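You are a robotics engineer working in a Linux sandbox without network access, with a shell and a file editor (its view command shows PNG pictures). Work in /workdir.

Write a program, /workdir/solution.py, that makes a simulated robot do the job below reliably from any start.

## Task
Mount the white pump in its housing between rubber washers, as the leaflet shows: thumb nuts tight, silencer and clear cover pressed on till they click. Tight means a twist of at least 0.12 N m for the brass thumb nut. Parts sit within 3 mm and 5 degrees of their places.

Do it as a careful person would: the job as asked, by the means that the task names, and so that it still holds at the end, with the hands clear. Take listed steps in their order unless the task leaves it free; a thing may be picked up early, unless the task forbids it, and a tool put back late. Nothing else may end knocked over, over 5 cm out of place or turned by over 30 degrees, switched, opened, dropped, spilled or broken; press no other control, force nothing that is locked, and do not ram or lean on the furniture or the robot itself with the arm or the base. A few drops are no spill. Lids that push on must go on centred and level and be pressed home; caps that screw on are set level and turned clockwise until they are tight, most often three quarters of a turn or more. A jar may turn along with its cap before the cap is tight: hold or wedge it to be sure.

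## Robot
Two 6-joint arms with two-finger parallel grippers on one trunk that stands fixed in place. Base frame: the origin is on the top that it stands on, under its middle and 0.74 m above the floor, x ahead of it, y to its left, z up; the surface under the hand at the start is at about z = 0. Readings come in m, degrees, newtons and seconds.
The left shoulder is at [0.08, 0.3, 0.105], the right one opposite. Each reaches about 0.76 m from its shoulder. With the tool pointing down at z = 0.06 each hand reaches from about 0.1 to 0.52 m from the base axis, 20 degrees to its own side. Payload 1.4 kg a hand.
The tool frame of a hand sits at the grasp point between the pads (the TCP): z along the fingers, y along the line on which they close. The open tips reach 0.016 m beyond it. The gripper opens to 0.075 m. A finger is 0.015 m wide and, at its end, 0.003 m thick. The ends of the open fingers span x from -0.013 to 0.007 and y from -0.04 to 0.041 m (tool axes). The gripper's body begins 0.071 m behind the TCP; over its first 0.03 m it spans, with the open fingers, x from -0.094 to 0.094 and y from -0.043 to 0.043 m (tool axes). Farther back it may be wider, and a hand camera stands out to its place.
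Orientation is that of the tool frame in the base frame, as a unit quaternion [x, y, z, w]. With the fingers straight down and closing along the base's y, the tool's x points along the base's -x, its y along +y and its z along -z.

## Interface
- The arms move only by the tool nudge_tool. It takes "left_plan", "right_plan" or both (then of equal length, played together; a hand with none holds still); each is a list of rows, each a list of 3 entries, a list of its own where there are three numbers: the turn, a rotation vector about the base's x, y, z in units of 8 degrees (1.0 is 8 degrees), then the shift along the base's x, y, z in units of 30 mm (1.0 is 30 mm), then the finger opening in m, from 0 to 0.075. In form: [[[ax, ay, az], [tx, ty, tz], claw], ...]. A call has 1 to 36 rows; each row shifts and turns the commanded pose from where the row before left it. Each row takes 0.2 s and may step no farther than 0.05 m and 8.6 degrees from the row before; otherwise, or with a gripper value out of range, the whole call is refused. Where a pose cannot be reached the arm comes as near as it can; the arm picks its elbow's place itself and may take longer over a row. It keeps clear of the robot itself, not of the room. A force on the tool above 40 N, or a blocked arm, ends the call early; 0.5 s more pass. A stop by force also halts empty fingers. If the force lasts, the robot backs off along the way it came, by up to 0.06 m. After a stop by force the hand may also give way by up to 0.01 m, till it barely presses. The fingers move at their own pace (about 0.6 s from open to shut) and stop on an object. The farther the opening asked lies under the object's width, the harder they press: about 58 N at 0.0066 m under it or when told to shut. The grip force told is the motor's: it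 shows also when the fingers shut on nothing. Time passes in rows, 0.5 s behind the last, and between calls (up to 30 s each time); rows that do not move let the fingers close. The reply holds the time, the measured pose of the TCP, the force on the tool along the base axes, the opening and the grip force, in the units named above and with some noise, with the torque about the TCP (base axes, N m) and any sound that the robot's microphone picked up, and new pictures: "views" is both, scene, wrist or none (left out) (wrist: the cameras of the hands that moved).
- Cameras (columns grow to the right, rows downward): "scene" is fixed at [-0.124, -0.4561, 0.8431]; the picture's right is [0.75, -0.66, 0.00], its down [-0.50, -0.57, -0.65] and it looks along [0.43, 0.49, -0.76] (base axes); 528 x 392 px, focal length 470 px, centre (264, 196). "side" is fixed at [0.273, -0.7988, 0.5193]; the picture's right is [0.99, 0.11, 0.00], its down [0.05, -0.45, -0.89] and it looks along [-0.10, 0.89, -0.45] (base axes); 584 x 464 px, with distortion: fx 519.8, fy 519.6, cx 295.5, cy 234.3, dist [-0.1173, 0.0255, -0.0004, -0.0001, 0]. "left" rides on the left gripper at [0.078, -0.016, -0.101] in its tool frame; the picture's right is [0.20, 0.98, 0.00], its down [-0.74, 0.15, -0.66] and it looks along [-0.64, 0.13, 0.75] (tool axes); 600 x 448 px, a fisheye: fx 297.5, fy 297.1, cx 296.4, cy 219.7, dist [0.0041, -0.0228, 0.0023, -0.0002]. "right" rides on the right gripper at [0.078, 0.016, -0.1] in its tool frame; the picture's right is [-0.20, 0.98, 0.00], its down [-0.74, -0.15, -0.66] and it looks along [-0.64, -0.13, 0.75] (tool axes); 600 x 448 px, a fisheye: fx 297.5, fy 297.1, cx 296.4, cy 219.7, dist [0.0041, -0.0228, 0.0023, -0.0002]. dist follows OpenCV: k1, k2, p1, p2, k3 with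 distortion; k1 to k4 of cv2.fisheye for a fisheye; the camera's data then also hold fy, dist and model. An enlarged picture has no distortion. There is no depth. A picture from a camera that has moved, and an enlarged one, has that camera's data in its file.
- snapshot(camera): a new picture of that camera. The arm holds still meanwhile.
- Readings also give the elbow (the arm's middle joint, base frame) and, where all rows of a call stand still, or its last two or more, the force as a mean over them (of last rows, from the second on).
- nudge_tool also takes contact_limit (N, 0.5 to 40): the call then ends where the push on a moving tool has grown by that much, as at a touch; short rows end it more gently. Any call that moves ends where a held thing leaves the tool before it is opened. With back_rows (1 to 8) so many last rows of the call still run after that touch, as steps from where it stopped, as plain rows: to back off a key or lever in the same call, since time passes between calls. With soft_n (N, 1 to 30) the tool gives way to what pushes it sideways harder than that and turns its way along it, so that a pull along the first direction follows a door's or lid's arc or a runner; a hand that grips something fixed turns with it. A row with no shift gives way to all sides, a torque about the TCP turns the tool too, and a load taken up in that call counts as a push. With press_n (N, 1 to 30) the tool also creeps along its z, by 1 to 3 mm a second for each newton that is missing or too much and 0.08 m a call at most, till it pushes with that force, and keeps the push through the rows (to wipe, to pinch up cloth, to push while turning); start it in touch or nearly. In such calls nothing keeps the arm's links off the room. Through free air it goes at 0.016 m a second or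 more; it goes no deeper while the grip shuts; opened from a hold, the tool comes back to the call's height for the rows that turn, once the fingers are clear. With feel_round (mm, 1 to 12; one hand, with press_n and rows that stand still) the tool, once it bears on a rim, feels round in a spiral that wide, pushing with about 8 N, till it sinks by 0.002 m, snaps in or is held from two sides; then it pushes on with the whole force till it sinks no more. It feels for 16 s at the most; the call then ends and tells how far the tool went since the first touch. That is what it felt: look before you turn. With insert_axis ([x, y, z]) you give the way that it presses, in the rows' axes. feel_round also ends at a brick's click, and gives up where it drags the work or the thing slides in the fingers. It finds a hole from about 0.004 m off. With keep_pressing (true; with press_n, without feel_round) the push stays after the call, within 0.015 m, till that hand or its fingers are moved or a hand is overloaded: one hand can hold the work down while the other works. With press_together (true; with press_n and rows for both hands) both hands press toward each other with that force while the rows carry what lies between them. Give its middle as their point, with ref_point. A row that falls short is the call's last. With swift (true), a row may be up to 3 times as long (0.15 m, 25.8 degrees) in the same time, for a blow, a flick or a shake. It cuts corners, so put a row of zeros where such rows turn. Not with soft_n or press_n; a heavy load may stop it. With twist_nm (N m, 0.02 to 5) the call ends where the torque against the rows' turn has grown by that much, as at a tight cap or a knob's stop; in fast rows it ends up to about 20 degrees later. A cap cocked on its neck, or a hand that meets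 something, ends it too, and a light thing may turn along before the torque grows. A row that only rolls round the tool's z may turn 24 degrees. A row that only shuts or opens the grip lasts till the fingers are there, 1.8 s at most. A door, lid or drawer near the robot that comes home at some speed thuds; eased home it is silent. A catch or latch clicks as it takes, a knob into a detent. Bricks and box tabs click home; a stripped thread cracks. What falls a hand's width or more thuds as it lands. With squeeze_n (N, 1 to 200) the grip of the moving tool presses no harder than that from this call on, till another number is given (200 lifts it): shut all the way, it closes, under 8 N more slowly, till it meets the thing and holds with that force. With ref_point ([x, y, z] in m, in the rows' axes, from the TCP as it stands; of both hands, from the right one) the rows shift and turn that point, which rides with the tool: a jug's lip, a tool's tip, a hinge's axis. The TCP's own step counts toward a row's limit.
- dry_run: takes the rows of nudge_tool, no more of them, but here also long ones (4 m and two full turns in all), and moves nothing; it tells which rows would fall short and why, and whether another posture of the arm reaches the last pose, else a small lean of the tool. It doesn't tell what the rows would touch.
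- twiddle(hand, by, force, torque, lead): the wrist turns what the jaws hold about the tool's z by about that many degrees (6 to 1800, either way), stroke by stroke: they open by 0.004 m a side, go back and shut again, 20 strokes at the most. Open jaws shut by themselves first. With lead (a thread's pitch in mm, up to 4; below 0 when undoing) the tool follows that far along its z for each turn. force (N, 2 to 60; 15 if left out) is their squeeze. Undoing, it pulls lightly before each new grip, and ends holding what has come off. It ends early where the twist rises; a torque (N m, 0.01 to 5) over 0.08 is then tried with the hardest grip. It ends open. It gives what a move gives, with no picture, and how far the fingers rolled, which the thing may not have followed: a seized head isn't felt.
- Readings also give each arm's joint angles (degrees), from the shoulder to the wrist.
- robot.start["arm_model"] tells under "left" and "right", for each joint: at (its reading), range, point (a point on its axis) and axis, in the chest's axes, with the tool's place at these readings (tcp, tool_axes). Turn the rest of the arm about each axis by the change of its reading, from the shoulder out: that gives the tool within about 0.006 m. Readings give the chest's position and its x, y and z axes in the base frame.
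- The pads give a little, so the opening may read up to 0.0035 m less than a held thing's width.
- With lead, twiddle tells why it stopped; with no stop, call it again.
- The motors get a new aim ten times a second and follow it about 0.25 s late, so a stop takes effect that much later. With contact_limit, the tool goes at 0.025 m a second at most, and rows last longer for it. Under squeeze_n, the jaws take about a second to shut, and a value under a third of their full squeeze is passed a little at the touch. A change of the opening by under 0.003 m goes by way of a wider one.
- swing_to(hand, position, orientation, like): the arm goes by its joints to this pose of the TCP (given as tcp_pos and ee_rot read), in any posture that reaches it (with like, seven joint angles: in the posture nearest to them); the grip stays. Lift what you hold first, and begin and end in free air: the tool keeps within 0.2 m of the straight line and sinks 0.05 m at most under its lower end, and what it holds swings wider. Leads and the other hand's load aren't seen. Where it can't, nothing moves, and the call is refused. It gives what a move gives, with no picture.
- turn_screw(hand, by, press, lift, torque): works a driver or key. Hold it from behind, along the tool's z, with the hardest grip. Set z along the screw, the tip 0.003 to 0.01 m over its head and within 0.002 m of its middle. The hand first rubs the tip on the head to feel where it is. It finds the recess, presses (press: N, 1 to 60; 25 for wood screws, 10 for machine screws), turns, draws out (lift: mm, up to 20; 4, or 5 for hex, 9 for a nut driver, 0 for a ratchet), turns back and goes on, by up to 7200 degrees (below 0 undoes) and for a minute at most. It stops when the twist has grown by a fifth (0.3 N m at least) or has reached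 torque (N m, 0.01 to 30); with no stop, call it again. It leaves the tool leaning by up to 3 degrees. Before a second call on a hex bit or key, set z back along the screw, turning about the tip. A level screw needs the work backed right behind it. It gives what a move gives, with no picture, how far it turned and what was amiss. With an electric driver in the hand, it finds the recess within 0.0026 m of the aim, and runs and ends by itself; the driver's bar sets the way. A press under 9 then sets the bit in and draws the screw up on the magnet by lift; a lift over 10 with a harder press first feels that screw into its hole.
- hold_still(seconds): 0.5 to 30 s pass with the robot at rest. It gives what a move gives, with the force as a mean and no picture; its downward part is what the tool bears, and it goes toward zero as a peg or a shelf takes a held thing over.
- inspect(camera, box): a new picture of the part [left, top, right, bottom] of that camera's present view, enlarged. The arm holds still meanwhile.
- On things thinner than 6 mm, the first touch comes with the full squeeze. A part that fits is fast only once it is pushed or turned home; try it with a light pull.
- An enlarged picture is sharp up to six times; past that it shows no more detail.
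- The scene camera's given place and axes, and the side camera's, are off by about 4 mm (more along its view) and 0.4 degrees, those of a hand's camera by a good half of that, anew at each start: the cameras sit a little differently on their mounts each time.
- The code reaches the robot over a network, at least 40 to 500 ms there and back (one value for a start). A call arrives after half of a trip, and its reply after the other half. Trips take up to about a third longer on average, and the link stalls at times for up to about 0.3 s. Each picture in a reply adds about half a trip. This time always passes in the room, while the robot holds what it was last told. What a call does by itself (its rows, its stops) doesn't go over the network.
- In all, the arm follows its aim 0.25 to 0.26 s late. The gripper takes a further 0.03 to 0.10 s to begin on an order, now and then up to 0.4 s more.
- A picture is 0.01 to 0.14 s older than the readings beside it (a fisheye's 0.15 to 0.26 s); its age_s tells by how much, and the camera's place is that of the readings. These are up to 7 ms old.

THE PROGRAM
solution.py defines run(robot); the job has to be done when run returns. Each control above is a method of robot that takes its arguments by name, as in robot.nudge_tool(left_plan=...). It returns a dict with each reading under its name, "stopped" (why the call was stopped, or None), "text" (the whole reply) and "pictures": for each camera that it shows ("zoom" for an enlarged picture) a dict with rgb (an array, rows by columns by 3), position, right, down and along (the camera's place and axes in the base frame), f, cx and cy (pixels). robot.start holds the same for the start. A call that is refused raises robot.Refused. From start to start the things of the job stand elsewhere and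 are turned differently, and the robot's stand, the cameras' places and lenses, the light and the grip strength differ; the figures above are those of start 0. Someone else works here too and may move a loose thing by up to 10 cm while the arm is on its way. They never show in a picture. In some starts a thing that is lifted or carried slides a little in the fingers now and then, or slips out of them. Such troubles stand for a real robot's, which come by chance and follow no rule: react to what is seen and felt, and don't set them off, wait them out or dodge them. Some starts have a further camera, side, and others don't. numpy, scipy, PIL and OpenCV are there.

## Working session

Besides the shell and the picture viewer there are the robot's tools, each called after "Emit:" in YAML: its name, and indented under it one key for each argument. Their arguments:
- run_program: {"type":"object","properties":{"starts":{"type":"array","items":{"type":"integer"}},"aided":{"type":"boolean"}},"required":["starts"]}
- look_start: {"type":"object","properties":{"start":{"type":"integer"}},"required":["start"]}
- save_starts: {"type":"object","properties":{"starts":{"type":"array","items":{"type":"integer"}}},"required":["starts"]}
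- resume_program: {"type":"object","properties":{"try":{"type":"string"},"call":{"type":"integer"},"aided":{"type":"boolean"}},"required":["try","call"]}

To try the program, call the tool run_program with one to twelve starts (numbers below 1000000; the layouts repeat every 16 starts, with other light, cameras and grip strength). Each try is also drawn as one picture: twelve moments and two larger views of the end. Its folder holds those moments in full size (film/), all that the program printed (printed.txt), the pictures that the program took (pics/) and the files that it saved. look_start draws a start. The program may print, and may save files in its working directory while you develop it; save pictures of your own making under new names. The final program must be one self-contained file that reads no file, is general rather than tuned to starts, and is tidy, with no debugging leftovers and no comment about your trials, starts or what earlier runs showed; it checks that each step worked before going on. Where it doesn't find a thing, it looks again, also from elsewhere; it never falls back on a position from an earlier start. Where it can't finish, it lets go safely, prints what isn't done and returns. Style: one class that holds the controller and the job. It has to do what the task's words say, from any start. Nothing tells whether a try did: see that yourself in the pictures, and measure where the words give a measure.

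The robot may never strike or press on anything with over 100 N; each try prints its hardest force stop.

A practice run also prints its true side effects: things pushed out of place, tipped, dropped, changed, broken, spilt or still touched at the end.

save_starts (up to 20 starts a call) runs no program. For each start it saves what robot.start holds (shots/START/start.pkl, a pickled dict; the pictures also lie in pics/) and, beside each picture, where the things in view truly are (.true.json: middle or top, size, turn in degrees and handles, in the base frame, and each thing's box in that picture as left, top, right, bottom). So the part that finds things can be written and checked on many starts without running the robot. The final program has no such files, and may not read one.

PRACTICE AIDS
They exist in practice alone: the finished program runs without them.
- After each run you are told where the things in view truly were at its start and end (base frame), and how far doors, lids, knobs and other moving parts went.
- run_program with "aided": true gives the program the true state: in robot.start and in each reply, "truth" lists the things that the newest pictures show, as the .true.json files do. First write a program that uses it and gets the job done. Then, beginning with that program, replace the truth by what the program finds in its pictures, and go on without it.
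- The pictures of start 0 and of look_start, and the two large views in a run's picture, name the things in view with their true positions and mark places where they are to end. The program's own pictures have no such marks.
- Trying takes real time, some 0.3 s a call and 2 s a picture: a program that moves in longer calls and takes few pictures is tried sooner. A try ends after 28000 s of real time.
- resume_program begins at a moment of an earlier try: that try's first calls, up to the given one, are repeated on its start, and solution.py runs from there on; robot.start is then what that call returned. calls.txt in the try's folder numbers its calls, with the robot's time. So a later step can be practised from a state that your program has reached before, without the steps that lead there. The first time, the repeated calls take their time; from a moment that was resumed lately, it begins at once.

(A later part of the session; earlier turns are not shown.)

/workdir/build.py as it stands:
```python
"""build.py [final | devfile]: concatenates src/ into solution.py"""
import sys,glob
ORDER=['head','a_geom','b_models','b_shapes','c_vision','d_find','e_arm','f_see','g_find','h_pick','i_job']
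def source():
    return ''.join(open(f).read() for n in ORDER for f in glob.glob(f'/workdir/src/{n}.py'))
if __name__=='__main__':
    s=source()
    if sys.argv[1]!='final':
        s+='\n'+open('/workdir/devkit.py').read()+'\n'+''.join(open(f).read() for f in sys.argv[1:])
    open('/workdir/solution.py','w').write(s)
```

```bash
cd /workdir && cat src/i_job.py; cat devjob.py; cat devkit.py; ls resume.txt
```

```text
    # ------------------------------------------------------------ mounting
    def tool_for(self, arm, place, height):
        """The tool's pose that puts the held part over a place (housing frame), leaning it only if need be."""
        target = self.housing() @ at_height(place, height)
        lean = self.solve(arm, target @ inv(arm.held.pose))[1][3:]
        return nudged(target, np.r_[0, 0, 0, -lean]) @ inv(arm.held.pose)

    def held_pose(self, arm):
        return inv(self.housing()) @ self.pose(arm) @ arm.held.pose

    def line_up(self, arm, place, height):
        """Steers the held part, by sight, to a height over its place."""
        within = 1.5 * MM if arm.held.kind == "cover" else 0.7 * MM
        for attempt in range(7):
            picture = self.look_at_housing(arm)
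            self.fit_held(arm, picture, spread([0.3 * MM, 0.3 * MM, 0.2 * MM], [0.2 * DEG, 0.3 * DEG, 0.5 * DEG]))
            if attempt and gap(self.held_pose(arm), place) < within * (1 + 0.15 * attempt):
                return
            self.settle(arm, self.tool_for(arm, place, height), within)
        if gap(self.held_pose(arm), place) > 3 * within:
            raise Setback(f"the {arm.held.kind} does not get over its place")

    def sink(self, arm, place, height):
        """Lowers the held part; what it falls short by stays in the soft arm as a push. Returns its height."""
        goal = self.tool_for(arm, place, height)
        if not self.line(arm, goal, 3 * MM):
            raise Setback(f"the {arm.held.kind} cannot be lowered")
        arm.strain = arm.strain + step_between(self.pose(arm), goal)
        return self.held_pose(arm)[2, 3]

    def ease(self, arm):
        """Takes back the push that sinking has left in the arm."""
        count = 3 + int(norm(arm.strain[:3]) / 0.02 + norm(arm.strain[3:]) / (6 * DEG))
        steps, arm.strain = [-arm.strain / count] * count, STILL
        self.play(arm, steps)

    def let_go(self, arm):
        self.ease(arm)
        opening, arm.held = PARTS[arm.held.kind].opening, None
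        self.set_opening(arm, opening)
        self.lift(arm, 0.035)

    def put_down(self, arm):
        """Sets the held part on a free spot of the table, as near upright as the hand can tilt."""
        kind, hold, middle = arm.held.kind, arm.held.pose, self.housing()[1, 3]
        tilt = np.clip(righting_tilt(hold), min(TILTS) * DEG, STEEPEST_TILT)
        points = carry(inv(hold), gripper_points(PARTS[kind].opening))
        taken = self.obstacles() + [(x, y, 0.04, 0, 0.015) for x, y, _ in self.vacated]
        poses = [resting(kind, spot, tool_axes(bearing(spot - arm.points[0]), tilt) @ hold[:3, :3]) for spot in PATCHES
                 if 0.26 < norm((spot - arm.points[0])[:2]) < 0.35 and spot[0] > 0.17 and abs(spot[1] - middle) < 0.45]

        def room(pose):
            beside = clearance(ground_of(kind, pose)[None], taken) - PARTS[kind].radius
            return min(0.06, beside, 0.03 + clearance(carry(pose, points), taken)) - 0.03 * abs(pose[1, 3] - middle)

        pose = max(poses, key=room)
        place = inv(self.housing()) @ pose
        self.travel(arm, self.tool_for(arm, place, place[2, 3] + 0.015))
        self.sink(arm, place, place[2, 3] - 8 * MM)
        self.loose.append(loose_part(kind, pose))
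        self.let_go(arm)

    def stir(self, arm):
        """Leads the command round a small circle, so that a part which bears on the end of its guide slips on.
        Returns the part's height."""
        circle = 5 * MM * heading(np.radians(np.arange(0, 361, 30)))
        self.play(arm, [np.r_[shift, 0, 0, 0] for shift in np.diff(circle, axis=0, prepend=0, append=0)] + [STILL])
        return self.held_pose(arm)[2, 3]

    def thread_on(self, arm, seat, place):
        """Lowers the held part until its guide has it; where it catches, it is lifted and lined up again."""
        sink, stir = partial(self.sink, arm, place), partial(self.stir, arm)
        for _ in range(5):
            self.line_up(arm, place, seat.entry + 3.5 * MM)
            if any(move() < seat.entry - 4 * MM
                   for move in (partial(sink, seat.entry - 0.01), stir, partial(sink, seat.entry - 0.007))):
                return
            self.ease(arm)
            self.lift(arm, 8 * MM)
        self.brought = None
        self.put_down(arm)
        raise Setback(f"the {seat.kind} does not go on")

    def press_home(self, arm, seat, place):
        """Pushes ever harder until the part has clicked in or, if it is one that does not click, lies on its seat."""
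        snaps, floor = seat.kind in SNAPPING, seat.pose[2, 3]
        while arm.strain[2] > -0.05 and not (self.clicked if snaps else self.held_pose(arm)[2, 3] < floor + 1.5 * MM):
            self.sink(arm, place, min(floor, self.held_pose(arm)[2, 3]) - (4 if snaps else 2) * MM)

    def height_seen(self, arm, seat, place):
        """How high over its seat a new picture shows a part; infinite where it shows none."""
        picture, pose = self.look_at_housing(arm), self.housing() @ place
        if seat.kind == "washer":
            camera = self.camera(arm)
            stud = pose[:3, 3] + 2.5 * MM * heading(bearing(camera[:3, 3] - pose[:3, 3]))
            covered, bare = (np.median(log_colours(picture, carry(inv(camera), stud + np.outer(heights, UP) * MM)))
                             for heights in (np.linspace(2, 6, 9), np.linspace(12, 16, 9)))
            return 0.0 if bare - covered > 0.3 else np.inf
        prior = spread([0.6 * MM, 0.6 * MM, 3 * MM], 2 * DEG)
        found, score = self.fit_part(arm, picture, seat.kind, [raised(pose, 2 * MM)], prior)
        fits = score > 0.4 and gap(found, pose) < 3 * MM and lean_of(found) < 4 * DEG
        return found[2, 3] - pose[2, 3] if fits else np.inf

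    def check_seat(self, arm, seat, place):
        """Makes sure that a part sits on its seat, or a nut on its thread, looking from other sides too if need be.
        One that is seen there but is not home counts as loose again; a nut that sinks past its thread is head down."""
        pose, miss = self.housing() @ place, np.inf
        for swing in (None, 0, 45, -45):
            if swing is not None:
                yaw = bearing(pose[:3, 3] - arm.points[0]) + swing * DEG
                self.visit(arm, self.viewpoint(arm, pose[:3, 3], yaw, 0.18))
            miss = min(miss, self.height_seen(arm, seat, place) - seat.proud, key=abs)
            if abs(miss) < 2.5 * MM and (self.clicked or seat.kind not in SNAPPING):
                return
        self.brought = None
        if np.isfinite(miss):
            axes = turn([np.pi * (seat.kind == "nut" and miss < 0), 0, 0]) @ pose[:3, :3]
            self.loose.append(loose_part(seat.kind, resting(seat.kind, pose[:3, 3] + (seat.proud + miss) * UP, axes)))
        raise Setback(f"the {seat.kind} is not home")

    def put_on(self, seat):
        arm = self.fetch(seat.kind)
        place = seat.pose @ upright(0, self.seat_turn(arm, arm.held.pose, seat)[1])
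        arm.strain, self.clicked = STILL, False
        self.travel(arm, self.tool_for(arm, place, self.clear_height() + 0.014))
        self.brought = arm, place
        self.thread_on(arm, seat, place)
        if seat.kind != "nut":
            self.press_home(arm, seat, place)
        self.let_go(arm)

    def mount(self, seat):
        """Puts a part on its seat and checks it. One that has left the hand over the seat is first looked for there."""
        if not self.brought or self.brought[0].held:
            self.put_on(seat)
        arm, place = self.brought
        self.check_seat(arm, seat, place)
        self.mounted.append(SimpleNamespace(kind=seat.kind, pose=raised(place, seat.proud)))
        self.brought = None

    # ------------------------------------------------------------ tightening
    def swing_path(self, arm, seat, swings):
        """Joints that swing the hand about a nut's axis, leaning it only where they must."""
        pinch = carry(self.housing(), seat.pose[:3, 3]) + UP * (5 * MM + FINGER_TIP - PINCH[2])
        path, joints = [], None
        for swing in swings:
            axes = tool_axes(bearing(pinch - arm.points[0]) + swing, 0)
            for _ in range(2):
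                joints, miss = self.solve(arm, frame(pinch - axes @ PINCH, axes), joints)
                axes = turn(-miss[3:]) @ axes
            path.append(joints)
        return path

    def stroke(self, arm, seat):
        """Swings the open hand back, grips the nut and turns it clockwise; tells why that was stopped."""
        ahead = bearing(carry(self.housing(), seat.pose[:3, 3]) - arm.points[0])
        swing = wrapped(bearing(-self.pose(arm)[:3, 0]) - ahead)
        back = self.swing_path(arm, seat, np.linspace(swing, STROKE, 2 + int(abs(STROKE - swing) / 0.42))[1:])
        self.play(arm, self.steps_along(arm, back, 0.03, 25 * DEG) + [STILL], swift=True)
        start = self.true_pose(arm, back[-1])[0]
        if norm(step_between(self.pose(arm), start)[:3]) > 2 * MM:
            self.settle(arm, start, 1.5 * MM)
        forth = self.swing_path(arm, seat, np.linspace(STROKE, -STROKE, 11)[1:])
        steps = [STILL] + self.steps_along(arm, forth, 0.03, 25 * DEG)
        stopped = self.play(arm, steps + [STILL], [0] * len(steps) + [arm.opening], swift=True, twist_nm=NUT_TWIST,
                            squeeze_n=NUT_SQUEEZE)
        if stopped:
            self.set_opening(arm, arm.opening, 2)
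        return stopped

    def tighten(self, seat):
        """Turns a nut until it is seen down on its washer and has stood fast in two strokes running: its twist
        has ended one, and has ended the other too or has made the fingers slide off."""
        point = carry(self.housing(), seat.pose[:3, 3])
        arm = min((arm for arm in self.arms if arm.able), key=lambda arm: norm(point - arm.points[0]))
        arm.opening, last = PARTS["nut"].opening, ""
        for move, height in ((self.travel, 0.025), (self.settle, 0.013), (self.settle, 0)):
            move(arm, raised(self.true_pose(arm, self.swing_path(arm, seat, [STROKE])[0])[0], height))
            self.look_at_housing(arm)
        for count in range(20):
            before, last = last, self.stroke(arm, seat)
            fast = "torque" in before + last and all(re.search("torque|left the tool", why) for why in (before, last))
            if (fast or count % 4 == 0) and abs(self.height_seen(arm, seat, seat.pose)) < 2 * MM and fast:
                self.lift(arm, 0.03)
                return
        raise Setback("the nut does not get tight")

    # ------------------------------------------------------------ the job
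    def find_housing(self):
        if not self.search(self.look_for_housing):
            raise Unfinished("the housing is not found")
        for arm in sorted(self.arms, key=lambda arm: arm.parked):
            self.calibrate_arm(arm)
        if not any(arm.able for arm in self.arms):
            raise Unfinished("the housing is not recognised from close by")

    def steps(self):
        """The steps of the job in the leaflet's order, each with its name."""
        steps = [(f"calibrate the {arm.hand} camera", partial(self.calibrate_camera, arm)) for arm in self.arms]
        steps.append(("find the housing", self.find_housing))
        for kind, group in groupby(SEATS, lambda seat: seat.kind):
            group = list(group)
            steps += [(f"mount a {kind}", partial(self.mount, seat)) for seat in group]
            steps += [("tighten a nut", partial(self.tighten, seat)) for seat in group if kind == "nut"]
        return steps

    @staticmethod
    def persevere(name, step):
        for _ in range(10):
            try:
                return step()
            except Setback as setback:
                print(f"{name}: {setback}")
        raise Unfinished(f"could not {name}")

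    def withdraw(self):
        """Sets down what is still held and takes both hands clear."""
        for arm in sorted(self.arms, key=lambda arm: arm.parked):
            if arm.held:
                self.put_down(arm)
            if not arm.parked:
                self.park(arm)

    def run(self):
        steps = self.steps()
        try:
            while steps:
                self.persevere(*steps[0])
                steps.pop(0)
            print("The pump is mounted.")
        except (Unfinished, self.robot.Refused) as trouble:
            print(f"Stopped: {trouble}. Not done: {', '.join(name for name, _ in steps)}.")
        try:
            self.persevere("take the hands clear", self.withdraw)
        except (Unfinished, self.robot.Refused) as trouble:
            print(f"Stopped: {trouble}.")


def run(robot):
    PumpJob(robot).run()
_lc=log_colours; COL=[]
def log_colours(*a):
    r=_lc(*a); COL.append(r); return r
class Job(Dev):
    def t(self): return getattr(self,'now',0)
    def note(self,reply):
        self.now=reply.get('t',0); self.last={k:v for k,v in reply.items() if k!='pictures'}; return super().note(reply)
    def fit_part(self,arm,picture,kind,starts,prior,search=0.):
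        r=PumpJob.fit_part(self,arm,picture,kind,starts,prior,search); c=COL[-1].reshape(-1,3); COL.clear(); w=c[:,0]-c[:,2]; t=PARTS[kind].tint; ax=r[0][:3,2]
        tag=kind+('_s' if search else '')+('' if ax[2]>.9 else f'_{round(np.degrees(np.arccos(ax[2])))}_{round(bearing(ax)/DEG)}')
        print(f'#{self.n()}   {tag}',self.shot(tag),f'warm {np.median(w):.2f} {np.mean((t[0]<w)&(w<t[1])|(c.mean(1)>GLARE)):.2f} L{np.exp(c.mean()):.0f}','at',mm(middle_of(kind,r[0])),'moved',st(step_between(starts[0],r[0])) if len(starts)==1 else ''); return r
    def stir(self,arm):
        r=super().stir(arm); print(f'#{self.n()} STIR z {r*1000:.1f}'); return r
    def put_down(self,arm):
        t=righting_tilt(arm.held.pose); super().put_down(arm); p=self.loose[-1]; print(f'#{self.n()} PUTDOWN',p.kind,'righting',round(t/DEG),'at',mm(middle_of(p.kind,p.pose)),p.pose[:3,2])
    def look_for_housing(self,arm):
        r=super().look_for_housing(arm); print(f'#{self.n()} LOOKH',arm.hand,mm(self.pose(arm)[:3,3]),r,sorted([round(f[0],2) for f in FITS])[::-1][:6],self.shot('find'),mm(self.errors[:2]),self.errors[2]/DEG); return r
    def look_for_parts(self,arm):
        n=self.n(); r=super().look_for_parts(arm); print(f'#{self.n()} LOOK',arm.hand,mm(self.pose(arm)[:3,3]),round(bearing(-self.pose(arm)[:3,0])/DEG),'zooms',self.n()-n-1,'lacking',{k:self.lacking(k) for k in PARTS if self.lacking(k)})
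        if r: print('   FOUND',' '.join(f'{t.kind[:3]}{np.round(t.pose[:3,3]*1000).astype(int)}' for t in self.loose))
        return r
    def plan_grip(self,thing):
        n=self.n(); r=super().plan_grip(thing); print(f'#{self.n()} GRIP',thing.kind,mm(thing.pose[:3,3]),'' if thing.pose[2,2]>.99 else thing.pose[:3,2],r[0].hand,'yaw',round(r[1]/DEG),'tilt',round(r[2]/DEG),'dry runs',self.n()-n,'' if r[3] else 'CRAMPED'); return r
    def pick(self,arm,*a):
        super().pick(arm,*a); print(f'#{self.n()} HELD w',arm.width,st(step_between(frame((0,0,0),np.diag([-1.,1,-1])),arm.held.pose)))
    def line_up(self,arm,place,height):
        n=self.n(); super().line_up(arm,place,height); print(f'#{self.n()} LINED x{self.n()-n}',st(step_between(at_height(place,height),self.held_pose(arm))))
    def sink(self,arm,place,height):
        r=super().sink(arm,place,height); print(f'#{self.n()} SINK to {height*1000:.1f}: z {r*1000:.1f}',st(step_between(place,self.held_pose(arm))),'strain',mm(arm.strain[:3]),'F',self.last[arm.hand+'_ft_force'],'w',arm.width,'CLICK'*self.clicked); return r
    def height_seen(self,arm,seat,place):
        COL.clear(); r=super().height_seen(arm,seat,place); print(f'#{self.n()} SEEN',seat.kind,round(r*1000,1),[round(float(np.exp(np.median(c)))) for c in COL]); COL.clear(); return r
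    def stroke(self,arm,seat):
        r=super().stroke(arm,seat); p=inv(self.housing())@self.pose(arm)
        print(f'#{self.n()} stroke',r[11:17]+(' TORQUE' if 'torque' in r else ' LEFT' if 'left the' in r else r),'tip',mm(carry(p,[0,0,FINGER_TIP])-seat.pose[:3,3]),'lean',round(lean_of(p)/DEG,1),'yaw',round(bearing(-p[:3,0])/DEG)); return r
    def persevere(self,name,step):
        self.dump(f'== {self.index} {name} t={self.t():.0f} real={time.time()-T0:.0f}'); r=PumpJob.persevere(name,step); self.index+=1; return r
    index=0; ignored=[]; tried=[]; sought=np.array([.3,0,0])
    def steps(self): return super().steps()[self.index:]
T0=time.time()
def main(robot):
    if os.path.exists('/workdir/resume.txt'):
        a,b=open('/workdir/resume.txt').read().split(); j=Job.load(robot,a,int(b))
    else: j=Job(robot)
    j.run()
import pickle, time, traceback, os
np.set_printoptions(linewidth=200, suppress=True, precision=2)
def _pack(r):
    d={k:v for k,v in r.items() if k!='pictures'}
    d['pictures']={c:{**p,'rgb':cv2.imencode('.png',p['rgb'])[1]} for c,p in r.get('pictures',{}).items()}
    return d
def _unpack(r):
    return {**r,'pictures':{c:{**p,'rgb':cv2.imdecode(p['rgb'],1)} for c,p in r['pictures'].items()}}
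class Recorder:
    def __init__(s,robot): s._r=robot; s.start=robot.start; s.Refused=robot.Refused; s.log=[('start',{},_pack(robot.start))]; s.pics=0
    def __getattr__(s,name):
        def call(**kw):
            try: r=getattr(s._r,name)(**kw)
            except s.Refused as e: s.log.append((name,kw,str(e))); print('REFUSED',name,e); raise
            s.log.append((name,kw,_pack(r))); s.pics+=len(r.get('pictures',{}))
            if r.get('stopped'): print(f'  #{len(s.log)-1} {name} stopped:',r['stopped'])
            for line in r.get('text','').split('\n'):
                if line and not line.startswith(('left_','right_','chest','t:','stopped')) and 'joints allow' not in line and name not in('inspect','snapshot') and 'every row' not in line: print(f'  #{len(s.log)-1} TEXT',line[:150])
            return r
        return call
    def save(s): pickle.dump(s.log,open('log.pkl','wb'))
import builtins
def _logprint(*a):
    s=' '.join(map(str,a))
    with open('log.txt','a') as f: f.write(s+'\n')
    if not s.startswith(('#',' ')): builtins.print(s[:200])
class EndOfLog(BaseException): pass
class Replay:
    class Refused(Exception): pass
    def __init__(s,path,stop=None): s.L=pickle.load(open(path,'rb')); s.start=_unpack(s.L[0][2]); s.log=[0]; s.stop=stop or len(s.L); s.pics=0
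    def __getattr__(s,name):
        def call(**kw):
            i=len(s.log)
            if i>=s.stop or s.L[i][0]!=name: raise EndOfLog(i)
            s.log.append(0)
            if isinstance(s.L[i][2],str): raise s.Refused(s.L[i][2])
            return _unpack(s.L[i][2])
        return call
    def save(s): pass
def overlay(view,outline,pose,size=400,text=''):
    sp=drawn(view,outline,pose)[1]
    if not len(sp): sp=np.array([[0,0],[600,600.]])
    lo,hi=sp.min(0).clip(0,600),sp.max(0).clip(0,600); c=(lo+hi)/2; w=max((hi-lo).max()*.62,20); sc=size/2/w
    M=np.array([[sc,0,size/2-c[0]*sc],[0,sc,size/2-c[1]*sc]])
    im=cv2.warpAffine((255*(view['rgb'][:,:,::-1]/255.)**.7).astype(np.uint8),M,(size,size),flags=cv2.INTER_CUBIC)
    for u,fr in zip(np.clip(sp*sc+M[:,2],-999,9999),sample(view['free'],sp)): cv2.circle(im,tuple(np.round(u*16).astype(int)),12,(0,0,255) if fr>.5 else (255,128,0),-1,cv2.LINE_AA,4)
    cv2.putText(im,text,(3,13),0,.45,(0,255,0),1,cv2.LINE_AA); return im
FITS=[]; _fit=fit_outline
def fit_outline(view,outline,pose_of,*a,**k):
    f=_fit(view,outline,pose_of,*a,**k); FITS.append((f.score,view,outline,pose_of(f.step),f)); return f
def mm(v): return np.round(np.asarray(v)*1000,1)
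def st(s): return f'{mm(s[:3])}mm {np.round(np.degrees(s[3:]),1)}deg'
class Dev(PumpJob):
    out='.'
    base=0
    def n(self): return self.base+len(self.robot.log)-1
    def dump(self,tag=''):
        d={k:v for k,v in self.__dict__.items() if k!='robot'}; d['base']=self.n(); pickle.dump(d,open(f'{self.out}/state_{self.n():04d}.pkl','wb')); print(f'#{self.n()} STATE',tag)
    @classmethod
    def load(cls,robot,run,call):
        import glob
        j=cls.__new__(cls); j.__dict__.update(pickle.load(open(glob.glob(f'/workdir/runs/{run}*/state_{call:04d}.pkl')[0],'rb'))); j.robot=robot
        for t in j.loose: t.upset=getattr(t,'upset',False)
        if 'right_tcp_pos' in robot.start: j.note(robot.start)
        return j
    def shot(self,tag):
        if FITS:
            sc,v,o,T,f=max(FITS,key=lambda x:x[0]); os.makedirs(self.out+'/fit',exist_ok=True)
            cv2.imwrite(f'{self.out}/fit/{self.n():04d}_{tag}.jpg',overlay(v,o,T,text=f'{self.n()} {tag} {sc:.2f} {f.shown:.2f}')); k=len(FITS); FITS.clear(); return f'{sc:.2f}/{f.shown:.2f}'+(f' x{k}' if k>1 else '')
    def calibrate_camera(self,arm):
        r=super().calibrate_camera(arm); del FITS[:-1]; print(f'#{self.n()} mount',arm.hand,self.shot('fingers'),st(step_between(arm.told_mount,arm.mount))); return r
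    def fit_housing(self,arm,picture):
        a=inv(self.housing())@self.pose(arm); r=super().fit_housing(arm,picture)
        print(f'#{self.n()} housing',arm.hand,self.shot('housing'),st(step_between(a,inv(self.housing())@self.pose(arm))),'' if r else 'FAILED'); return r
    def fit_part(self,arm,picture,kind,pose,*a,**k):
        r=super().fit_part(arm,picture,kind,pose,*a,**k); print(f'#{self.n()} {kind}',self.shot(kind),'at',mm(r[0][:3,3]),'moved',st(step_between(pose,r[0]))); return r
    def settle(self,arm,goal,*a,**k):
        n=self.n(); super().settle(arm,goal,*a,**k); print(f'#{self.n()} settle x{self.n()-n}',st(step_between(goal,self.pose(arm))))
def run(robot):
    rec=robot if isinstance(robot,Replay) else Recorder(robot); t=time.time()
    if rec is not robot: globals()['print']=_logprint
    try: main(rec)
    except Exception: traceback.print_exc(); print(traceback.format_exc())
    finally: rec.save(); print('calls',len(rec.log),'pics',rec.pics,'real',round(time.time()-t),'cpu',round(time.process_time()))ls: cannot access 'resume.txt': No such file or directory
```

```bash
cd /workdir && python build.py devjob.py && python -c "import ast;ast.parse(open('solution.py').read())"
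```

```text
(no output)
```

Emit:
run_program:
  starts: [80,81,82,83,84,85,86,87,88,89,90,91]

```text
start 80: the program ran to its end; ended at 851 s after 487 calls; force stops 0; side effects: none; picture: runs/032_start80/film.png
truly, at the start (base frame, m): thick rubber washer middle [0.292, 0.201, 0.01], turned -112.0 degrees; thick rubber washer middle [0.276, 0.162, 0.01], turned -112.0 degrees; thick rubber washer middle [0.26, 0.123, 0.01], turned -112.0 degrees; thick rubber washer middle [0.331, 0.185, 0.01], turned -112.0 degrees; thick rubber washer middle [0.314, 0.146, 0.01], turned -112.0 degrees; thick rubber washer middle [0.298, 0.107, 0.01], turned -112.0 degrees; white pump middle [0.443, 0.236, 0.012], turned -65.0 degrees; brass thumb nut middle [0.148, -0.051, 0.006], turned -119.0 degrees; brass thumb nut middle [0.189, -0.22, 0.006], turned -72.0 degrees; brass thumb nut middle [0.172, -0.174, 0.006], turned -70.0 degrees; blue silencer middle [0.148, -0.232, 0.008], turned -144.0 degrees; clear pump cover middle [0.377, -0.216, 0.036], turned 46.0 degrees; yellow washer carrier middle [0.295, 0.154, 0.006], turned -112.0 degrees; black pump housing middle [0.32, -0.02, 0.056], turned -90.0 degrees; leaflet middle [0.614, -0.02, 0.133], turned -90.0 degrees
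truly, at the end (base frame, m): thick rubber washer middle [0.299, -0.057, 0.075], turned -145.0 degrees; thick rubber washer middle [0.363, -0.019, 0.075], turned -119.0 degrees; thick rubber washer middle [0.298, 0.017, 0.063], turned -135.0 degrees; thick rubber washer middle [0.298, 0.017, 0.075], turned -136.0 degrees; thick rubber washer middle [0.299, -0.057, 0.063], turned -30.0 degrees; thick rubber washer middle [0.363, -0.019, 0.063], turned -128.0 degrees; white pump middle [0.315, -0.029, 0.079], turned 151.0 degrees; brass thumb nut middle [0.363, -0.019, 0.085], turned -168.0 degrees; brass thumb nut middle [0.299, -0.057, 0.085], turned -67.0 degrees; brass thumb nut middle [0.298, 0.017, 0.085], turned -90.0 degrees; blue silencer middle [0.321, -0.019, 0.093], turned -103.0 degrees; clear pump cover middle [0.32, -0.02, 0.087], turned 78.0 degrees; yellow washer carrier middle [0.294, 0.156, 0.006], turned -112.0 degrees; black pump housing middle [0.32, -0.02, 0.056], turned -89.0 degrees
mount a cover: the cover is not where it was
The pump is mounted.
calls 488 pics 141 real 1313 cpu 63

start 81: the program ran to its end; ended at 1014 s after 569 calls; force stops 0; side effects: none; picture: runs/032_start81/film.png
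truly, at the start (base frame, m): thick rubber washer middle [0.182, 0.235, 0.01], turned -58.0 degrees; thick rubber washer middle [0.204, 0.199, 0.01], turned -58.0 degrees; thick rubber washer middle [0.226, 0.164, 0.01], turned -58.0 degrees; thick rubber washer middle [0.218, 0.257, 0.01], turned -58.0 degrees; thick rubber washer middle [0.24, 0.221, 0.01], turned -58.0 degrees; thick rubber washer middle [0.262, 0.186, 0.01], turned -58.0 degrees; white pump middle [0.389, 0.264, 0.012], turned -53.0 degrees; brass thumb nut middle [0.17, -0.119, 0.006], turned -58.0 degrees; brass thumb nut middle [0.327, -0.136, 0.006], turned -69.0 degrees; brass thumb nut middle [0.242, -0.185, 0.006], turned -53.0 degrees; blue silencer middle [0.124, -0.181, 0.008], turned 158.0 degrees; clear pump cover middle [0.355, -0.24, 0.036], turned 96.0 degrees; yellow washer carrier middle [0.222, 0.21, 0.006], turned -58.0 degrees; black pump housing middle [0.32, -0.02, 0.056], turned -90.0 degrees; leaflet middle [0.617, -0.037, 0.133], turned -90.0 degrees
truly, at the end (base frame, m): thick rubber washer middle [0.298, 0.017, 0.075], turned -111.0 degrees; thick rubber washer middle [0.299, -0.058, 0.063], turned -168.0 degrees; thick rubber washer middle [0.363, -0.02, 0.063], turned 41.0 degrees; thick rubber washer middle [0.299, -0.058, 0.075], turned -82.0 degrees; thick rubber washer middle [0.362, -0.02, 0.075], turned 25.0 degrees; thick rubber washer middle [0.298, 0.016, 0.063], turned -75.0 degrees; white pump middle [0.331, -0.02, 0.079], turned -89.0 degrees; brass thumb nut middle [0.298, 0.017, 0.085], turned -61.0 degrees; brass thumb nut middle [0.363, -0.019, 0.085], turned 30.0 degrees; brass thumb nut middle [0.299, -0.058, 0.085], turned -61.0 degrees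; blue silencer middle [0.32, -0.021, 0.093], turned 175.0 degrees; clear pump cover middle [0.32, -0.02, 0.087], turned 130.0 degrees; yellow washer carrier middle [0.22, 0.213, 0.006], turned -58.0 degrees; black pump housing middle [0.32, -0.02, 0.056], turned -89.0 degrees
mount a washer: the fingers do not get about the part
The pump is mounted.
calls 570 pics 176 real 1525 cpu 113

start 82: the program ran to its end; ended at 816 s after 496 calls; force stops 0; side effects: none; picture: runs/032_start82/film.png
truly, at the start (base frame, m): thick rubber washer middle [0.28, 0.191, 0.01], turned -82.0 degrees; thick rubber washer middle [0.286, 0.149, 0.01], turned -82.0 degrees; thick rubber washer middle [0.292, 0.108, 0.01], turned -82.0 degrees; thick rubber washer middle [0.336, 0.206, 0.01], turned -82.0 degrees; thick rubber washer middle [0.327, 0.155, 0.01], turned -82.0 degrees; thick rubber washer middle [0.333, 0.114, 0.01], turned -82.0 degrees; white pump middle [0.442, 0.198, 0.012], turned -84.0 degrees; brass thumb nut middle [0.371, -0.15, 0.006], turned -106.0 degrees; brass thumb nut middle [0.197, -0.107, 0.006], turned -55.0 degrees; brass thumb nut middle [0.223, -0.203, 0.006], turned 146.0 degrees; blue silencer middle [0.183, -0.252, 0.008], turned -96.0 degrees; clear pump cover middle [0.414, -0.275, 0.036], turned -112.0 degrees; yellow washer carrier middle [0.307, 0.152, 0.006], turned -82.0 degrees; black pump housing middle [0.32, -0.02, 0.056], turned -90.0 degrees; leaflet middle [0.614, -0.02, 0.133], turned -90.0 degrees
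truly, at the end (base frame, m): thick rubber washer middle [0.298, 0.017, 0.075], turned -101.0 degrees; thick rubber washer middle [0.3, -0.057, 0.063], turned -177.0 degrees; thick rubber washer middle [0.364, -0.019, 0.063], turned -53.0 degrees; thick rubber washer middle [0.3, -0.057, 0.075], turned 161.0 degrees; thick rubber washer middle [0.364, -0.019, 0.075], turned 169.0 degrees; thick rubber washer middle [0.298, 0.017, 0.063], turned -97.0 degrees; white pump middle [0.331, -0.019, 0.079], turned -89.0 degrees; brass thumb nut middle [0.363, -0.019, 0.085], turned -109.0 degrees; brass thumb nut middle [0.298, 0.017, 0.085], turned -127.0 degrees; brass thumb nut middle [0.299, -0.058, 0.085], turned 125.0 degrees; blue silencer middle [0.321, -0.019, 0.093], turned -131.0 degrees; clear pump cover middle [0.32, -0.02, 0.087], turned -68.0 degrees; yellow washer carrier middle [0.306, 0.153, 0.006], turned -82.0 degrees; black pump housing middle [0.32, -0.02, 0.056], turned -89.0 degrees
mount a pump: the pump is not where it was
mount a silencer: the fingers do not get about the part
The pump is mounted.
calls 497 pics 154 real 1316 cpu 61

start 83: the program ran to its end; ended at 1049 s after 712 calls; force stops 0; side effects: none; picture: runs/032_start83/film.png
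truly, at the start (base frame, m): thick rubber washer middle [0.228, 0.25, 0.01], turned -110.0 degrees; thick rubber washer middle [0.213, 0.21, 0.01], turned -110.0 degrees; thick rubber washer middle [0.198, 0.171, 0.01], turned -110.0 degrees; thick rubber washer middle [0.267, 0.235, 0.01], turned -110.0 degrees; thick rubber washer middle [0.252, 0.196, 0.01], turned -110.0 degrees; thick rubber washer middle [0.238, 0.156, 0.01], turned -110.0 degrees; white pump middle [0.414, 0.151, 0.012], turned 159.0 degrees; brass thumb nut middle [0.276, -0.169, 0.006], turned -106.0 degrees; brass thumb nut middle [0.119, -0.171, 0.006], turned -55.0 degrees; brass thumb nut middle [0.195, -0.22, 0.006], turned -107.0 degrees; blue silencer middle [0.144, -0.337, 0.008], turned -113.0 degrees; clear pump cover middle [0.435, -0.214, 0.036], turned -89.0 degrees; yellow washer carrier middle [0.233, 0.203, 0.006], turned -110.0 degrees; black pump housing middle [0.32, -0.02, 0.056], turned -90.0 degrees; leaflet middle [0.619, -0.041, 0.133], turned -90.0 degrees
truly, at the end (base frame, m): thick rubber washer middle [0.3, -0.057, 0.075], turned -168.0 degrees; thick rubber washer middle [0.363, -0.02, 0.075], turned -142.0 degrees; thick rubber washer middle [0.3, -0.057, 0.063], turned -32.0 degrees; thick rubber washer middle [0.298, 0.016, 0.075], turned -141.0 degrees; thick rubber washer middle [0.298, 0.016, 0.063], turned -131.0 degrees; thick rubber washer middle [0.363, -0.02, 0.063], turned -116.0 degrees; white pump middle [0.314, -0.011, 0.079], turned 31.0 degrees; brass thumb nut middle [0.363, -0.019, 0.085], turned 153.0 degrees; brass thumb nut middle [0.299, -0.058, 0.085], turned -63.0 degrees; brass thumb nut middle [0.298, 0.017, 0.085], turned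 -100.0 degrees; blue silencer middle [0.32, -0.02, 0.093], turned -104.0 degrees; clear pump cover middle [0.32, -0.02, 0.087], turned -56.0 degrees; yellow washer carrier middle [0.231, 0.206, 0.006], turned -111.0 degrees; black pump housing middle [0.32, -0.02, 0.056], turned -89.0 degrees
mount a pump: the pump is not where it was
mount a silencer: the fingers do not get about the part
The pump is mounted.
calls 713 pics 178 real 1539 cpu 88

start 84: the program ran to its end; ended at 885 s after 480 calls; force stops 0; side effects: none; picture: runs/032_start84/film.png
truly, at the start (base frame, m): thick rubber washer middle [0.244, 0.184, 0.01], turned -93.0 degrees; thick rubber washer middle [0.241, 0.142, 0.01], turned -93.0 degrees; thick rubber washer middle [0.239, 0.1, 0.01], turned -93.0 degrees; thick rubber washer middle [0.286, 0.181, 0.01], turned -93.0 degrees; thick rubber washer middle [0.283, 0.14, 0.01], turned -93.0 degrees; thick rubber washer middle [0.281, 0.098, 0.01], turned -93.0 degrees; white pump middle [0.39, 0.133, 0.012], turned 165.0 degrees; brass thumb nut middle [0.328, -0.122, 0.006], turned -112.0 degrees; brass thumb nut middle [0.179, -0.174, 0.006], turned -96.0 degrees; blue silencer middle [0.356, -0.357, 0.008], turned 111.0 degrees; clear pump cover middle [0.363, -0.228, 0.036], turned -103.0 degrees; yellow washer carrier middle [0.262, 0.141, 0.006], turned -93.0 degrees; black pump housing middle [0.32, -0.02, 0.056], turned -90.0 degrees; leaflet middle [0.606, -0.014, 0.133], turned -88.0 degrees
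truly, at the end (base frame, m): thick rubber washer middle [0.3, -0.057, 0.075], turned -119.0 degrees; thick rubber washer middle [0.364, -0.019, 0.075], turned -118.0 degrees; thick rubber washer middle [0.299, 0.017, 0.063], turned -95.0 degrees; thick rubber washer middle [0.298, 0.016, 0.075], turned -118.0 degrees; thick rubber washer middle [0.3, -0.057, 0.063], turned -21.0 degrees; thick rubber washer middle [0.363, -0.019, 0.063], turned -69.0 degrees; white pump middle [0.315, -0.029, 0.079], turned 151.0 degrees; brass thumb nut middle [0.363, -0.019, 0.085], turned 165.0 degrees; brass thumb nut middle [0.299, -0.058, 0.085], turned 72.0 degrees; brass thumb nut middle [0.298, 0.017, 0.085], turned -108.0 degrees; blue silencer middle [0.321, -0.019, 0.093], turned 170.0 degrees; clear pump cover middle [0.32, -0.02, 0.087], turned -69.0 degrees; yellow washer carrier middle [0.263, 0.141, 0.006], turned -93.0 degrees; black pump housing middle [0.32, -0.02, 0.056], turned -89.0 degrees
The pump is mounted.
calls 481 pics 138 real 1409 cpu 60

start 85: the program ran to its end; ended at 880 s after 494 calls; force stops 0; side effects: none; picture: runs/032_start85/film.png
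truly, at the start (base frame, m): thick rubber washer middle [0.166, 0.175, 0.01], turned -86.0 degrees; thick rubber washer middle [0.169, 0.133, 0.01], turned -86.0 degrees; thick rubber washer middle [0.171, 0.091, 0.01], turned -86.0 degrees; thick rubber washer middle [0.208, 0.178, 0.01], turned -86.0 degrees; thick rubber washer middle [0.21, 0.136, 0.01], turned -86.0 degrees; thick rubber washer middle [0.213, 0.094, 0.01], turned -86.0 degrees; white pump middle [0.401, 0.085, 0.012], turned -62.0 degrees; brass thumb nut middle [0.195, -0.195, 0.006], turned 103.0 degrees; brass thumb nut middle [0.21, -0.279, 0.006], turned -69.0 degrees; brass thumb nut middle [0.263, -0.198, 0.006], turned -124.0 degrees; blue silencer middle [0.232, -0.41, 0.008], turned -114.0 degrees; clear pump cover middle [0.382, -0.293, 0.036], turned -84.0 degrees; black pump housing middle [0.32, -0.07, 0.056], turned -90.0 degrees; yellow washer carrier middle [0.189, 0.134, 0.006], turned -86.0 degrees; leaflet middle [0.618, -0.066, 0.133], turned -91.0 degrees
truly, at the end (base frame, m): thick rubber washer middle [0.3, -0.107, 0.075], turned -32.0 degrees; thick rubber washer middle [0.363, -0.069, 0.075], turned -122.0 degrees; thick rubber washer middle [0.299, -0.033, 0.063], turned -76.0 degrees; thick rubber washer middle [0.298, -0.034, 0.075], turned -101.0 degrees; thick rubber washer middle [0.3, -0.107, 0.063], turned -72.0 degrees; thick rubber washer middle [0.363, -0.07, 0.063], turned -117.0 degrees; white pump middle [0.315, -0.061, 0.079], turned 31.0 degrees; brass thumb nut middle [0.298, -0.033, 0.085], turned 62.0 degrees; brass thumb nut middle [0.299, -0.108, 0.085], turned -65.0 degrees; brass thumb nut middle [0.363, -0.069, 0.085], turned -108.0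 degrees; blue silencer middle [0.321, -0.07, 0.093], turned -39.0 degrees; clear pump cover middle [0.32, -0.07, 0.087], turned -44.0 degrees; yellow washer carrier middle [0.19, 0.134, 0.006], turned -86.0 degrees; black pump housing middle [0.32, -0.07, 0.056], turned -89.0 degrees
The pump is mounted.
calls 495 pics 146 real 1349 cpu 58

start 86: the program ran to its end; ended at 811 s after 508 calls; force stops 0; side effects: none; picture: runs/032_start86/film.png
truly, at the start (base frame, m): thick rubber washer middle [0.16, 0.171, 0.01], turned -76.0 degrees; thick rubber washer middle [0.17, 0.131, 0.01], turned -76.0 degrees; thick rubber washer middle [0.18, 0.09, 0.01], turned -76.0 degrees; thick rubber washer middle [0.201, 0.181, 0.01], turned -76.0 degrees; thick rubber washer middle [0.211, 0.14, 0.01], turned -76.0 degrees; thick rubber washer middle [0.221, 0.1, 0.01], turned -76.0 degrees; white pump middle [0.336, 0.149, 0.012], turned -38.0 degrees; brass thumb nut middle [0.135, -0.125, 0.006], turned -122.0 degrees; brass thumb nut middle [0.203, -0.263, 0.006], turned -100.0 degrees; brass thumb nut middle [0.269, -0.203, 0.006], turned -62.0 degrees; blue silencer middle [0.251, -0.267, 0.008], turned 65.0 degrees; clear pump cover middle [0.386, -0.267, 0.036], turned -82.0 degrees; black pump housing middle [0.32, -0.07, 0.056], turned -90.0 degrees; yellow washer carrier middle [0.19, 0.135, 0.006], turned -76.0 degrees; leaflet middle [0.614, -0.07, 0.133], turned -90.0 degrees
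truly, at the end (base frame, m): thick rubber washer middle [0.3, -0.107, 0.075], turned -35.0 degrees; thick rubber washer middle [0.363, -0.069, 0.075], turned -114.0 degrees; thick rubber washer middle [0.298, -0.033, 0.063], turned -64.0 degrees; thick rubber washer middle [0.297, -0.033, 0.075], turned -87.0 degrees; thick rubber washer middle [0.3, -0.107, 0.063], turned -46.0 degrees; thick rubber washer middle [0.363, -0.068, 0.063], turned -152.0 degrees; white pump middle [0.331, -0.069, 0.079], turned -89.0 degrees; brass thumb nut middle [0.298, -0.033, 0.085], turned 177.0 degrees; brass thumb nut middle [0.299, -0.108, 0.085], turned -105.0 degrees; brass thumb nut middle [0.363, -0.069, 0.085], turned -75.0 degrees; blue silencer middle [0.32, -0.07, 0.093], turned 51.0 degrees; clear pump cover middle [0.32, -0.07, 0.087], turned -46.0 degrees; yellow washer carrier middle [0.191, 0.136, 0.006], turned -77.0 degrees; black pump housing middle [0.32, -0.07, 0.056], turned -89.0 degrees
The pump is mounted.
calls 509 pics 145 real 1327 cpu 60

start 87: the program ran to its end; ended at 975 s after 445 calls; force stops 0; side effects: none; picture: runs/032_start87/film.png
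truly, at the start (base frame, m): thick rubber washer middle [0.157, 0.144, 0.01], turned -95.0 degrees; thick rubber washer middle [0.154, 0.102, 0.01], turned -95.0 degrees; thick rubber washer middle [0.15, 0.06, 0.01], turned -95.0 degrees; thick rubber washer middle [0.199, 0.14, 0.01], turned -95.0 degrees; thick rubber washer middle [0.196, 0.098, 0.01], turned -95.0 degrees; thick rubber washer middle [0.213, 0.061, 0.01], turned -16.0 degrees; white pump middle [0.35, 0.157, 0.012], turned -154.0 degrees; brass thumb nut middle [0.164, -0.159, 0.006], turned -71.0 degrees; brass thumb nut middle [0.172, -0.088, 0.006], turned -93.0 degrees; brass thumb nut middle [0.205, -0.226, 0.006], turned -72.0 degrees; blue silencer middle [0.328, -0.332, 0.008], turned -59.0 degrees; clear pump cover middle [0.356, -0.205, 0.036], turned -94.0 degrees; black pump housing middle [0.32, -0.02, 0.056], turned -90.0 degrees; leaflet middle [0.596, -0.056, 0.133], turned -86.0 degrees; yellow washer carrier middle [0.175, 0.1, 0.006], turned -95.0 degrees
truly, at the end (base frame, m): thick rubber washer middle [0.299, -0.057, 0.075], turned -125.0 degrees; thick rubber washer middle [0.299, 0.017, 0.075], turned -77.0 degrees; thick rubber washer middle [0.299, -0.057, 0.063], turned -124.0 degrees; thick rubber washer middle [0.363, -0.02, 0.075], turned -122.0 degrees; thick rubber washer middle [0.298, 0.017, 0.063], turned -85.0 degrees; thick rubber washer middle [0.363, -0.019, 0.063], turned -97.0 degrees; white pump middle [0.332, -0.02, 0.079], turned -90.0 degrees; brass thumb nut middle [0.298, 0.017, 0.085], turned -106.0 degrees; brass thumb nut middle [0.363, -0.02, 0.085], turned -146.0 degrees; brass thumb nut middle [0.299, -0.057, 0.085], turned -110.0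 degrees; blue silencer middle [0.321, -0.02, 0.093], turned -5.0 degrees; clear pump cover middle [0.32, -0.02, 0.087], turned -65.0 degrees; yellow washer carrier middle [0.177, 0.099, 0.006], turned -94.0 degrees; black pump housing middle [0.32, -0.02, 0.056], turned -90.0 degrees
The pump is mounted.
calls 446 pics 127 real 1350 cpu 52

start 88: the program ran to its end; ended at 853 s after 443 calls; force stops 0; side effects: none; picture: runs/032_start88/film.png
truly, at the start (base frame, m): thick rubber washer middle [0.178, 0.128, 0.01], turned -89.0 degrees; thick rubber washer middle [0.179, 0.086, 0.01], turned -89.0 degrees; thick rubber washer middle [0.18, 0.044, 0.01], turned -89.0 degrees; thick rubber washer middle [0.22, 0.129, 0.01], turned -89.0 degrees; thick rubber washer middle [0.221, 0.087, 0.01], turned -89.0 degrees; thick rubber washer middle [0.222, 0.045, 0.01], turned -89.0 degrees; white pump middle [0.383, 0.031, 0.012], turned -89.0 degrees; brass thumb nut middle [0.321, -0.31, 0.006], turned -97.0 degrees; brass thumb nut middle [0.158, -0.266, 0.006], turned -114.0 degrees; brass thumb nut middle [0.19, -0.38, 0.006], turned -128.0 degrees; blue silencer middle [0.384, -0.428, 0.008], turned -102.0 degrees; clear pump cover middle [0.42, -0.296, 0.036], turned -97.0 degrees; black pump housing middle [0.32, -0.12, 0.056], turned -90.0 degrees; leaflet middle [0.614, -0.12, 0.133], turned -90.0 degrees; yellow washer carrier middle [0.2, 0.086, 0.006], turned -89.0 degrees
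truly, at the end (base frame, m): thick rubber washer middle [0.3, -0.157, 0.075], turned -132.0 degrees; thick rubber washer middle [0.363, -0.119, 0.075], turned -134.0 degrees; thick rubber washer middle [0.298, -0.084, 0.063], turned -116.0 degrees; thick rubber washer middle [0.298, -0.084, 0.075], turned -116.0 degrees; thick rubber washer middle [0.3, -0.158, 0.063], turned -126.0 degrees; thick rubber washer middle [0.363, -0.12, 0.063], turned -124.0 degrees; white pump middle [0.331, -0.12, 0.079], turned -89.0 degrees; brass thumb nut middle [0.363, -0.119, 0.085], turned 156.0 degrees; brass thumb nut middle [0.298, -0.083, 0.085], turned -78.0 degrees; brass thumb nut middle [0.299, -0.158, 0.085], turned -89.0 degrees; blue silencer middle [0.32, -0.12, 0.093], turned -44.0 degrees; clear pump cover middle [0.32, -0.12, 0.087], turned -63.0 degrees; black pump housing middle [0.32, -0.12, 0.056], turned -89.0 degrees; yellow washer carrier middle [0.197, 0.086, 0.006], turned -89.0 degrees; leaflet middle [0.614, -0.12, 0.133], turned -90.0 degrees
The pump is mounted.
calls 444 pics 123 real 1305 cpu 48

start 89: the program ran to its end; ended at 950 s after 514 calls; force stops 0; side effects: none; picture: runs/032_start89/film.png
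truly, at the start (base frame, m): thick rubber washer middle [0.143, 0.171, 0.01], turned -55.0 degrees; thick rubber washer middle [0.167, 0.137, 0.01], turned -55.0 degrees; thick rubber washer middle [0.174, 0.094, 0.01], turned 109.0 degrees; thick rubber washer middle [0.177, 0.195, 0.01], turned -55.0 degrees; thick rubber washer middle [0.201, 0.161, 0.01], turned -55.0 degrees; thick rubber washer middle [0.226, 0.127, 0.01], turned -55.0 degrees; white pump middle [0.421, 0.196, 0.012], turned -51.0 degrees; brass thumb nut middle [0.188, -0.05, 0.006], turned -37.0 degrees; brass thumb nut middle [0.262, -0.147, 0.006], turned -62.0 degrees; brass thumb nut middle [0.191, -0.218, 0.006], turned 159.0 degrees; blue silencer middle [0.388, -0.372, 0.008], turned -57.0 degrees; clear pump cover middle [0.377, -0.25, 0.036], turned -108.0 degrees; yellow washer carrier middle [0.184, 0.149, 0.006], turned -55.0 degrees; black pump housing middle [0.32, -0.02, 0.056], turned -90.0 degrees; leaflet middle [0.614, -0.02, 0.133], turned -90.0 degrees
truly, at the end (base frame, m): thick rubber washer middle [0.299, -0.057, 0.075], turned -68.0 degrees; thick rubber washer middle [0.363, -0.02, 0.075], turned -71.0 degrees; thick rubber washer middle [0.298, 0.017, 0.063], turned 119.0 degrees; thick rubber washer middle [0.299, 0.016, 0.075], turned -77.0 degrees; thick rubber washer middle [0.299, -0.057, 0.063], turned -69.0 degrees; thick rubber washer middle [0.363, -0.02, 0.063], turned -67.0 degrees; white pump middle [0.331, -0.02, 0.079], turned -89.0 degrees; brass thumb nut middle [0.363, -0.02, 0.085], turned -109.0 degrees; brass thumb nut middle [0.298, 0.017, 0.085], turned -56.0 degrees; brass thumb nut middle [0.299, -0.058, 0.085], turned 171.0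 degrees; blue silencer middle [0.32, -0.02, 0.093], turned 4.0 degrees; clear pump cover middle [0.32, -0.02, 0.087], turned -69.0 degrees; yellow washer carrier middle [0.185, 0.149, 0.006], turned -55.0 degrees; black pump housing middle [0.32, -0.02, 0.056], turned -90.0 degrees
The pump is mounted.
calls 515 pics 152 real 1400 cpu 64

start 90: the program ran to its end; ended at 967 s after 542 calls; force stops 0; side effects: none; picture: runs/032_start90/film.png
truly, at the start (base frame, m): thick rubber washer middle [0.179, 0.212, 0.01], turned -31.0 degrees; thick rubber washer middle [0.192, 0.155, 0.01], turned -90.0 degrees; thick rubber washer middle [0.192, 0.113, 0.01], turned -90.0 degrees; thick rubber washer middle [0.234, 0.198, 0.01], turned -90.0 degrees; thick rubber washer middle [0.234, 0.156, 0.01], turned -90.0 degrees; thick rubber washer middle [0.234, 0.114, 0.01], turned -90.0 degrees; white pump middle [0.41, 0.164, 0.012], turned -46.0 degrees; brass thumb nut middle [0.167, -0.03, 0.006], turned -55.0 degrees; brass thumb nut middle [0.269, -0.128, 0.006], turned -109.0 degrees; brass thumb nut middle [0.147, -0.155, 0.006], turned -126.0 degrees; blue silencer middle [0.224, -0.296, 0.008], turned -89.0 degrees; clear pump cover middle [0.384, -0.202, 0.036], turned -84.0 degrees; yellow washer carrier middle [0.213, 0.155, 0.006], turned -90.0 degrees; leaflet middle [0.608, -0.101, 0.133], turned -86.0 degrees; black pump housing middle [0.32, -0.02, 0.056], turned -90.0 degrees
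truly, at the end (base frame, m): thick rubber washer middle [0.299, -0.057, 0.075], turned 40.0 degrees; thick rubber washer middle [0.363, -0.02, 0.075], turned -46.0 degrees; thick rubber washer middle [0.299, 0.018, 0.063], turned -85.0 degrees; thick rubber washer middle [0.299, 0.017, 0.075], turned -114.0 degrees; thick rubber washer middle [0.299, -0.058, 0.063], turned -132.0 degrees; thick rubber washer middle [0.363, -0.02, 0.063], turned -143.0 degrees; white pump middle [0.315, -0.01, 0.079], turned 30.0 degrees; brass thumb nut middle [0.299, 0.017, 0.085], turned -55.0 degrees; brass thumb nut middle [0.363, -0.02, 0.085], turned 126.0 degrees; brass thumb nut middle [0.299, -0.057, 0.085], turned -176.0 degrees; blue silencer middle [0.32, -0.02, 0.093], turned -26.0 degrees; clear pump cover middle [0.32, -0.02, 0.087], turned -52.0 degrees; yellow washer carrier middle [0.212, 0.157, 0.006], turned -90.0 degrees; black pump housing middle [0.32, -0.02, 0.056], turned -90.0 degrees; leaflet middle [0.608, -0.101, 0.133], turned -86.0 degrees
The pump is mounted.
calls 543 pics 143 real 1429 cpu 62

start 91: the program ran to its end; ended at 895 s after 460 calls; force stops 0; side effects: none; picture: runs/032_start91/film.png
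truly, at the start (base frame, m): thick rubber washer middle [0.18, 0.236, 0.01], turned -94.0 degrees; thick rubber washer middle [0.177, 0.194, 0.01], turned -94.0 degrees; thick rubber washer middle [0.174, 0.152, 0.01], turned -94.0 degrees; thick rubber washer middle [0.222, 0.233, 0.01], turned -94.0 degrees; thick rubber washer middle [0.219, 0.191, 0.01], turned -94.0 degrees; thick rubber washer middle [0.216, 0.149, 0.01], turned -94.0 degrees; white pump middle [0.369, 0.322, 0.012], turned -60.0 degrees; brass thumb nut middle [0.173, -0.095, 0.006], turned -120.0 degrees; brass thumb nut middle [0.192, -0.151, 0.006], turned -77.0 degrees; brass thumb nut middle [0.309, -0.215, 0.006], turned 138.0 degrees; blue silencer middle [0.265, -0.174, 0.008], turned -119.0 degrees; clear pump cover middle [0.433, -0.225, 0.036], turned -92.0 degrees; yellow washer carrier middle [0.198, 0.192, 0.006], turned -94.0 degrees; black pump housing middle [0.32, 0.03, 0.056], turned -90.0 degrees; leaflet middle [0.614, 0.03, 0.133], turned -90.0 degrees
truly, at the end (base frame, m): thick rubber washer middle [0.3, -0.007, 0.075], turned -134.0 degrees; thick rubber washer middle [0.363, 0.031, 0.075], turned -105.0 degrees; thick rubber washer middle [0.298, 0.067, 0.063], turned -86.0 degrees; thick rubber washer middle [0.298, 0.066, 0.075], turned -115.0 degrees; thick rubber washer middle [0.299, -0.007, 0.063], turned -118.0 degrees; thick rubber washer middle [0.363, 0.031, 0.063], turned -88.0 degrees; white pump middle [0.331, 0.031, 0.079], turned -89.0 degrees; brass thumb nut middle [0.363, 0.031, 0.085], turned -141.0 degrees; brass thumb nut middle [0.298, 0.067, 0.085], turned -145.0 degrees; brass thumb nut middle [0.299, -0.008, 0.085], turned 77.0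 degrees; blue silencer middle [0.32, 0.031, 0.093], turned -99.0 degrees; clear pump cover middle [0.32, 0.03, 0.087], turned -53.0 degrees; yellow washer carrier middle [0.198, 0.194, 0.006], turned -94.0 degrees; black pump housing middle [0.32, 0.03, 0.056], turned -89.0 degrees
The pump is mounted.
calls 461 pics 133 real 1383 cpu 54
```

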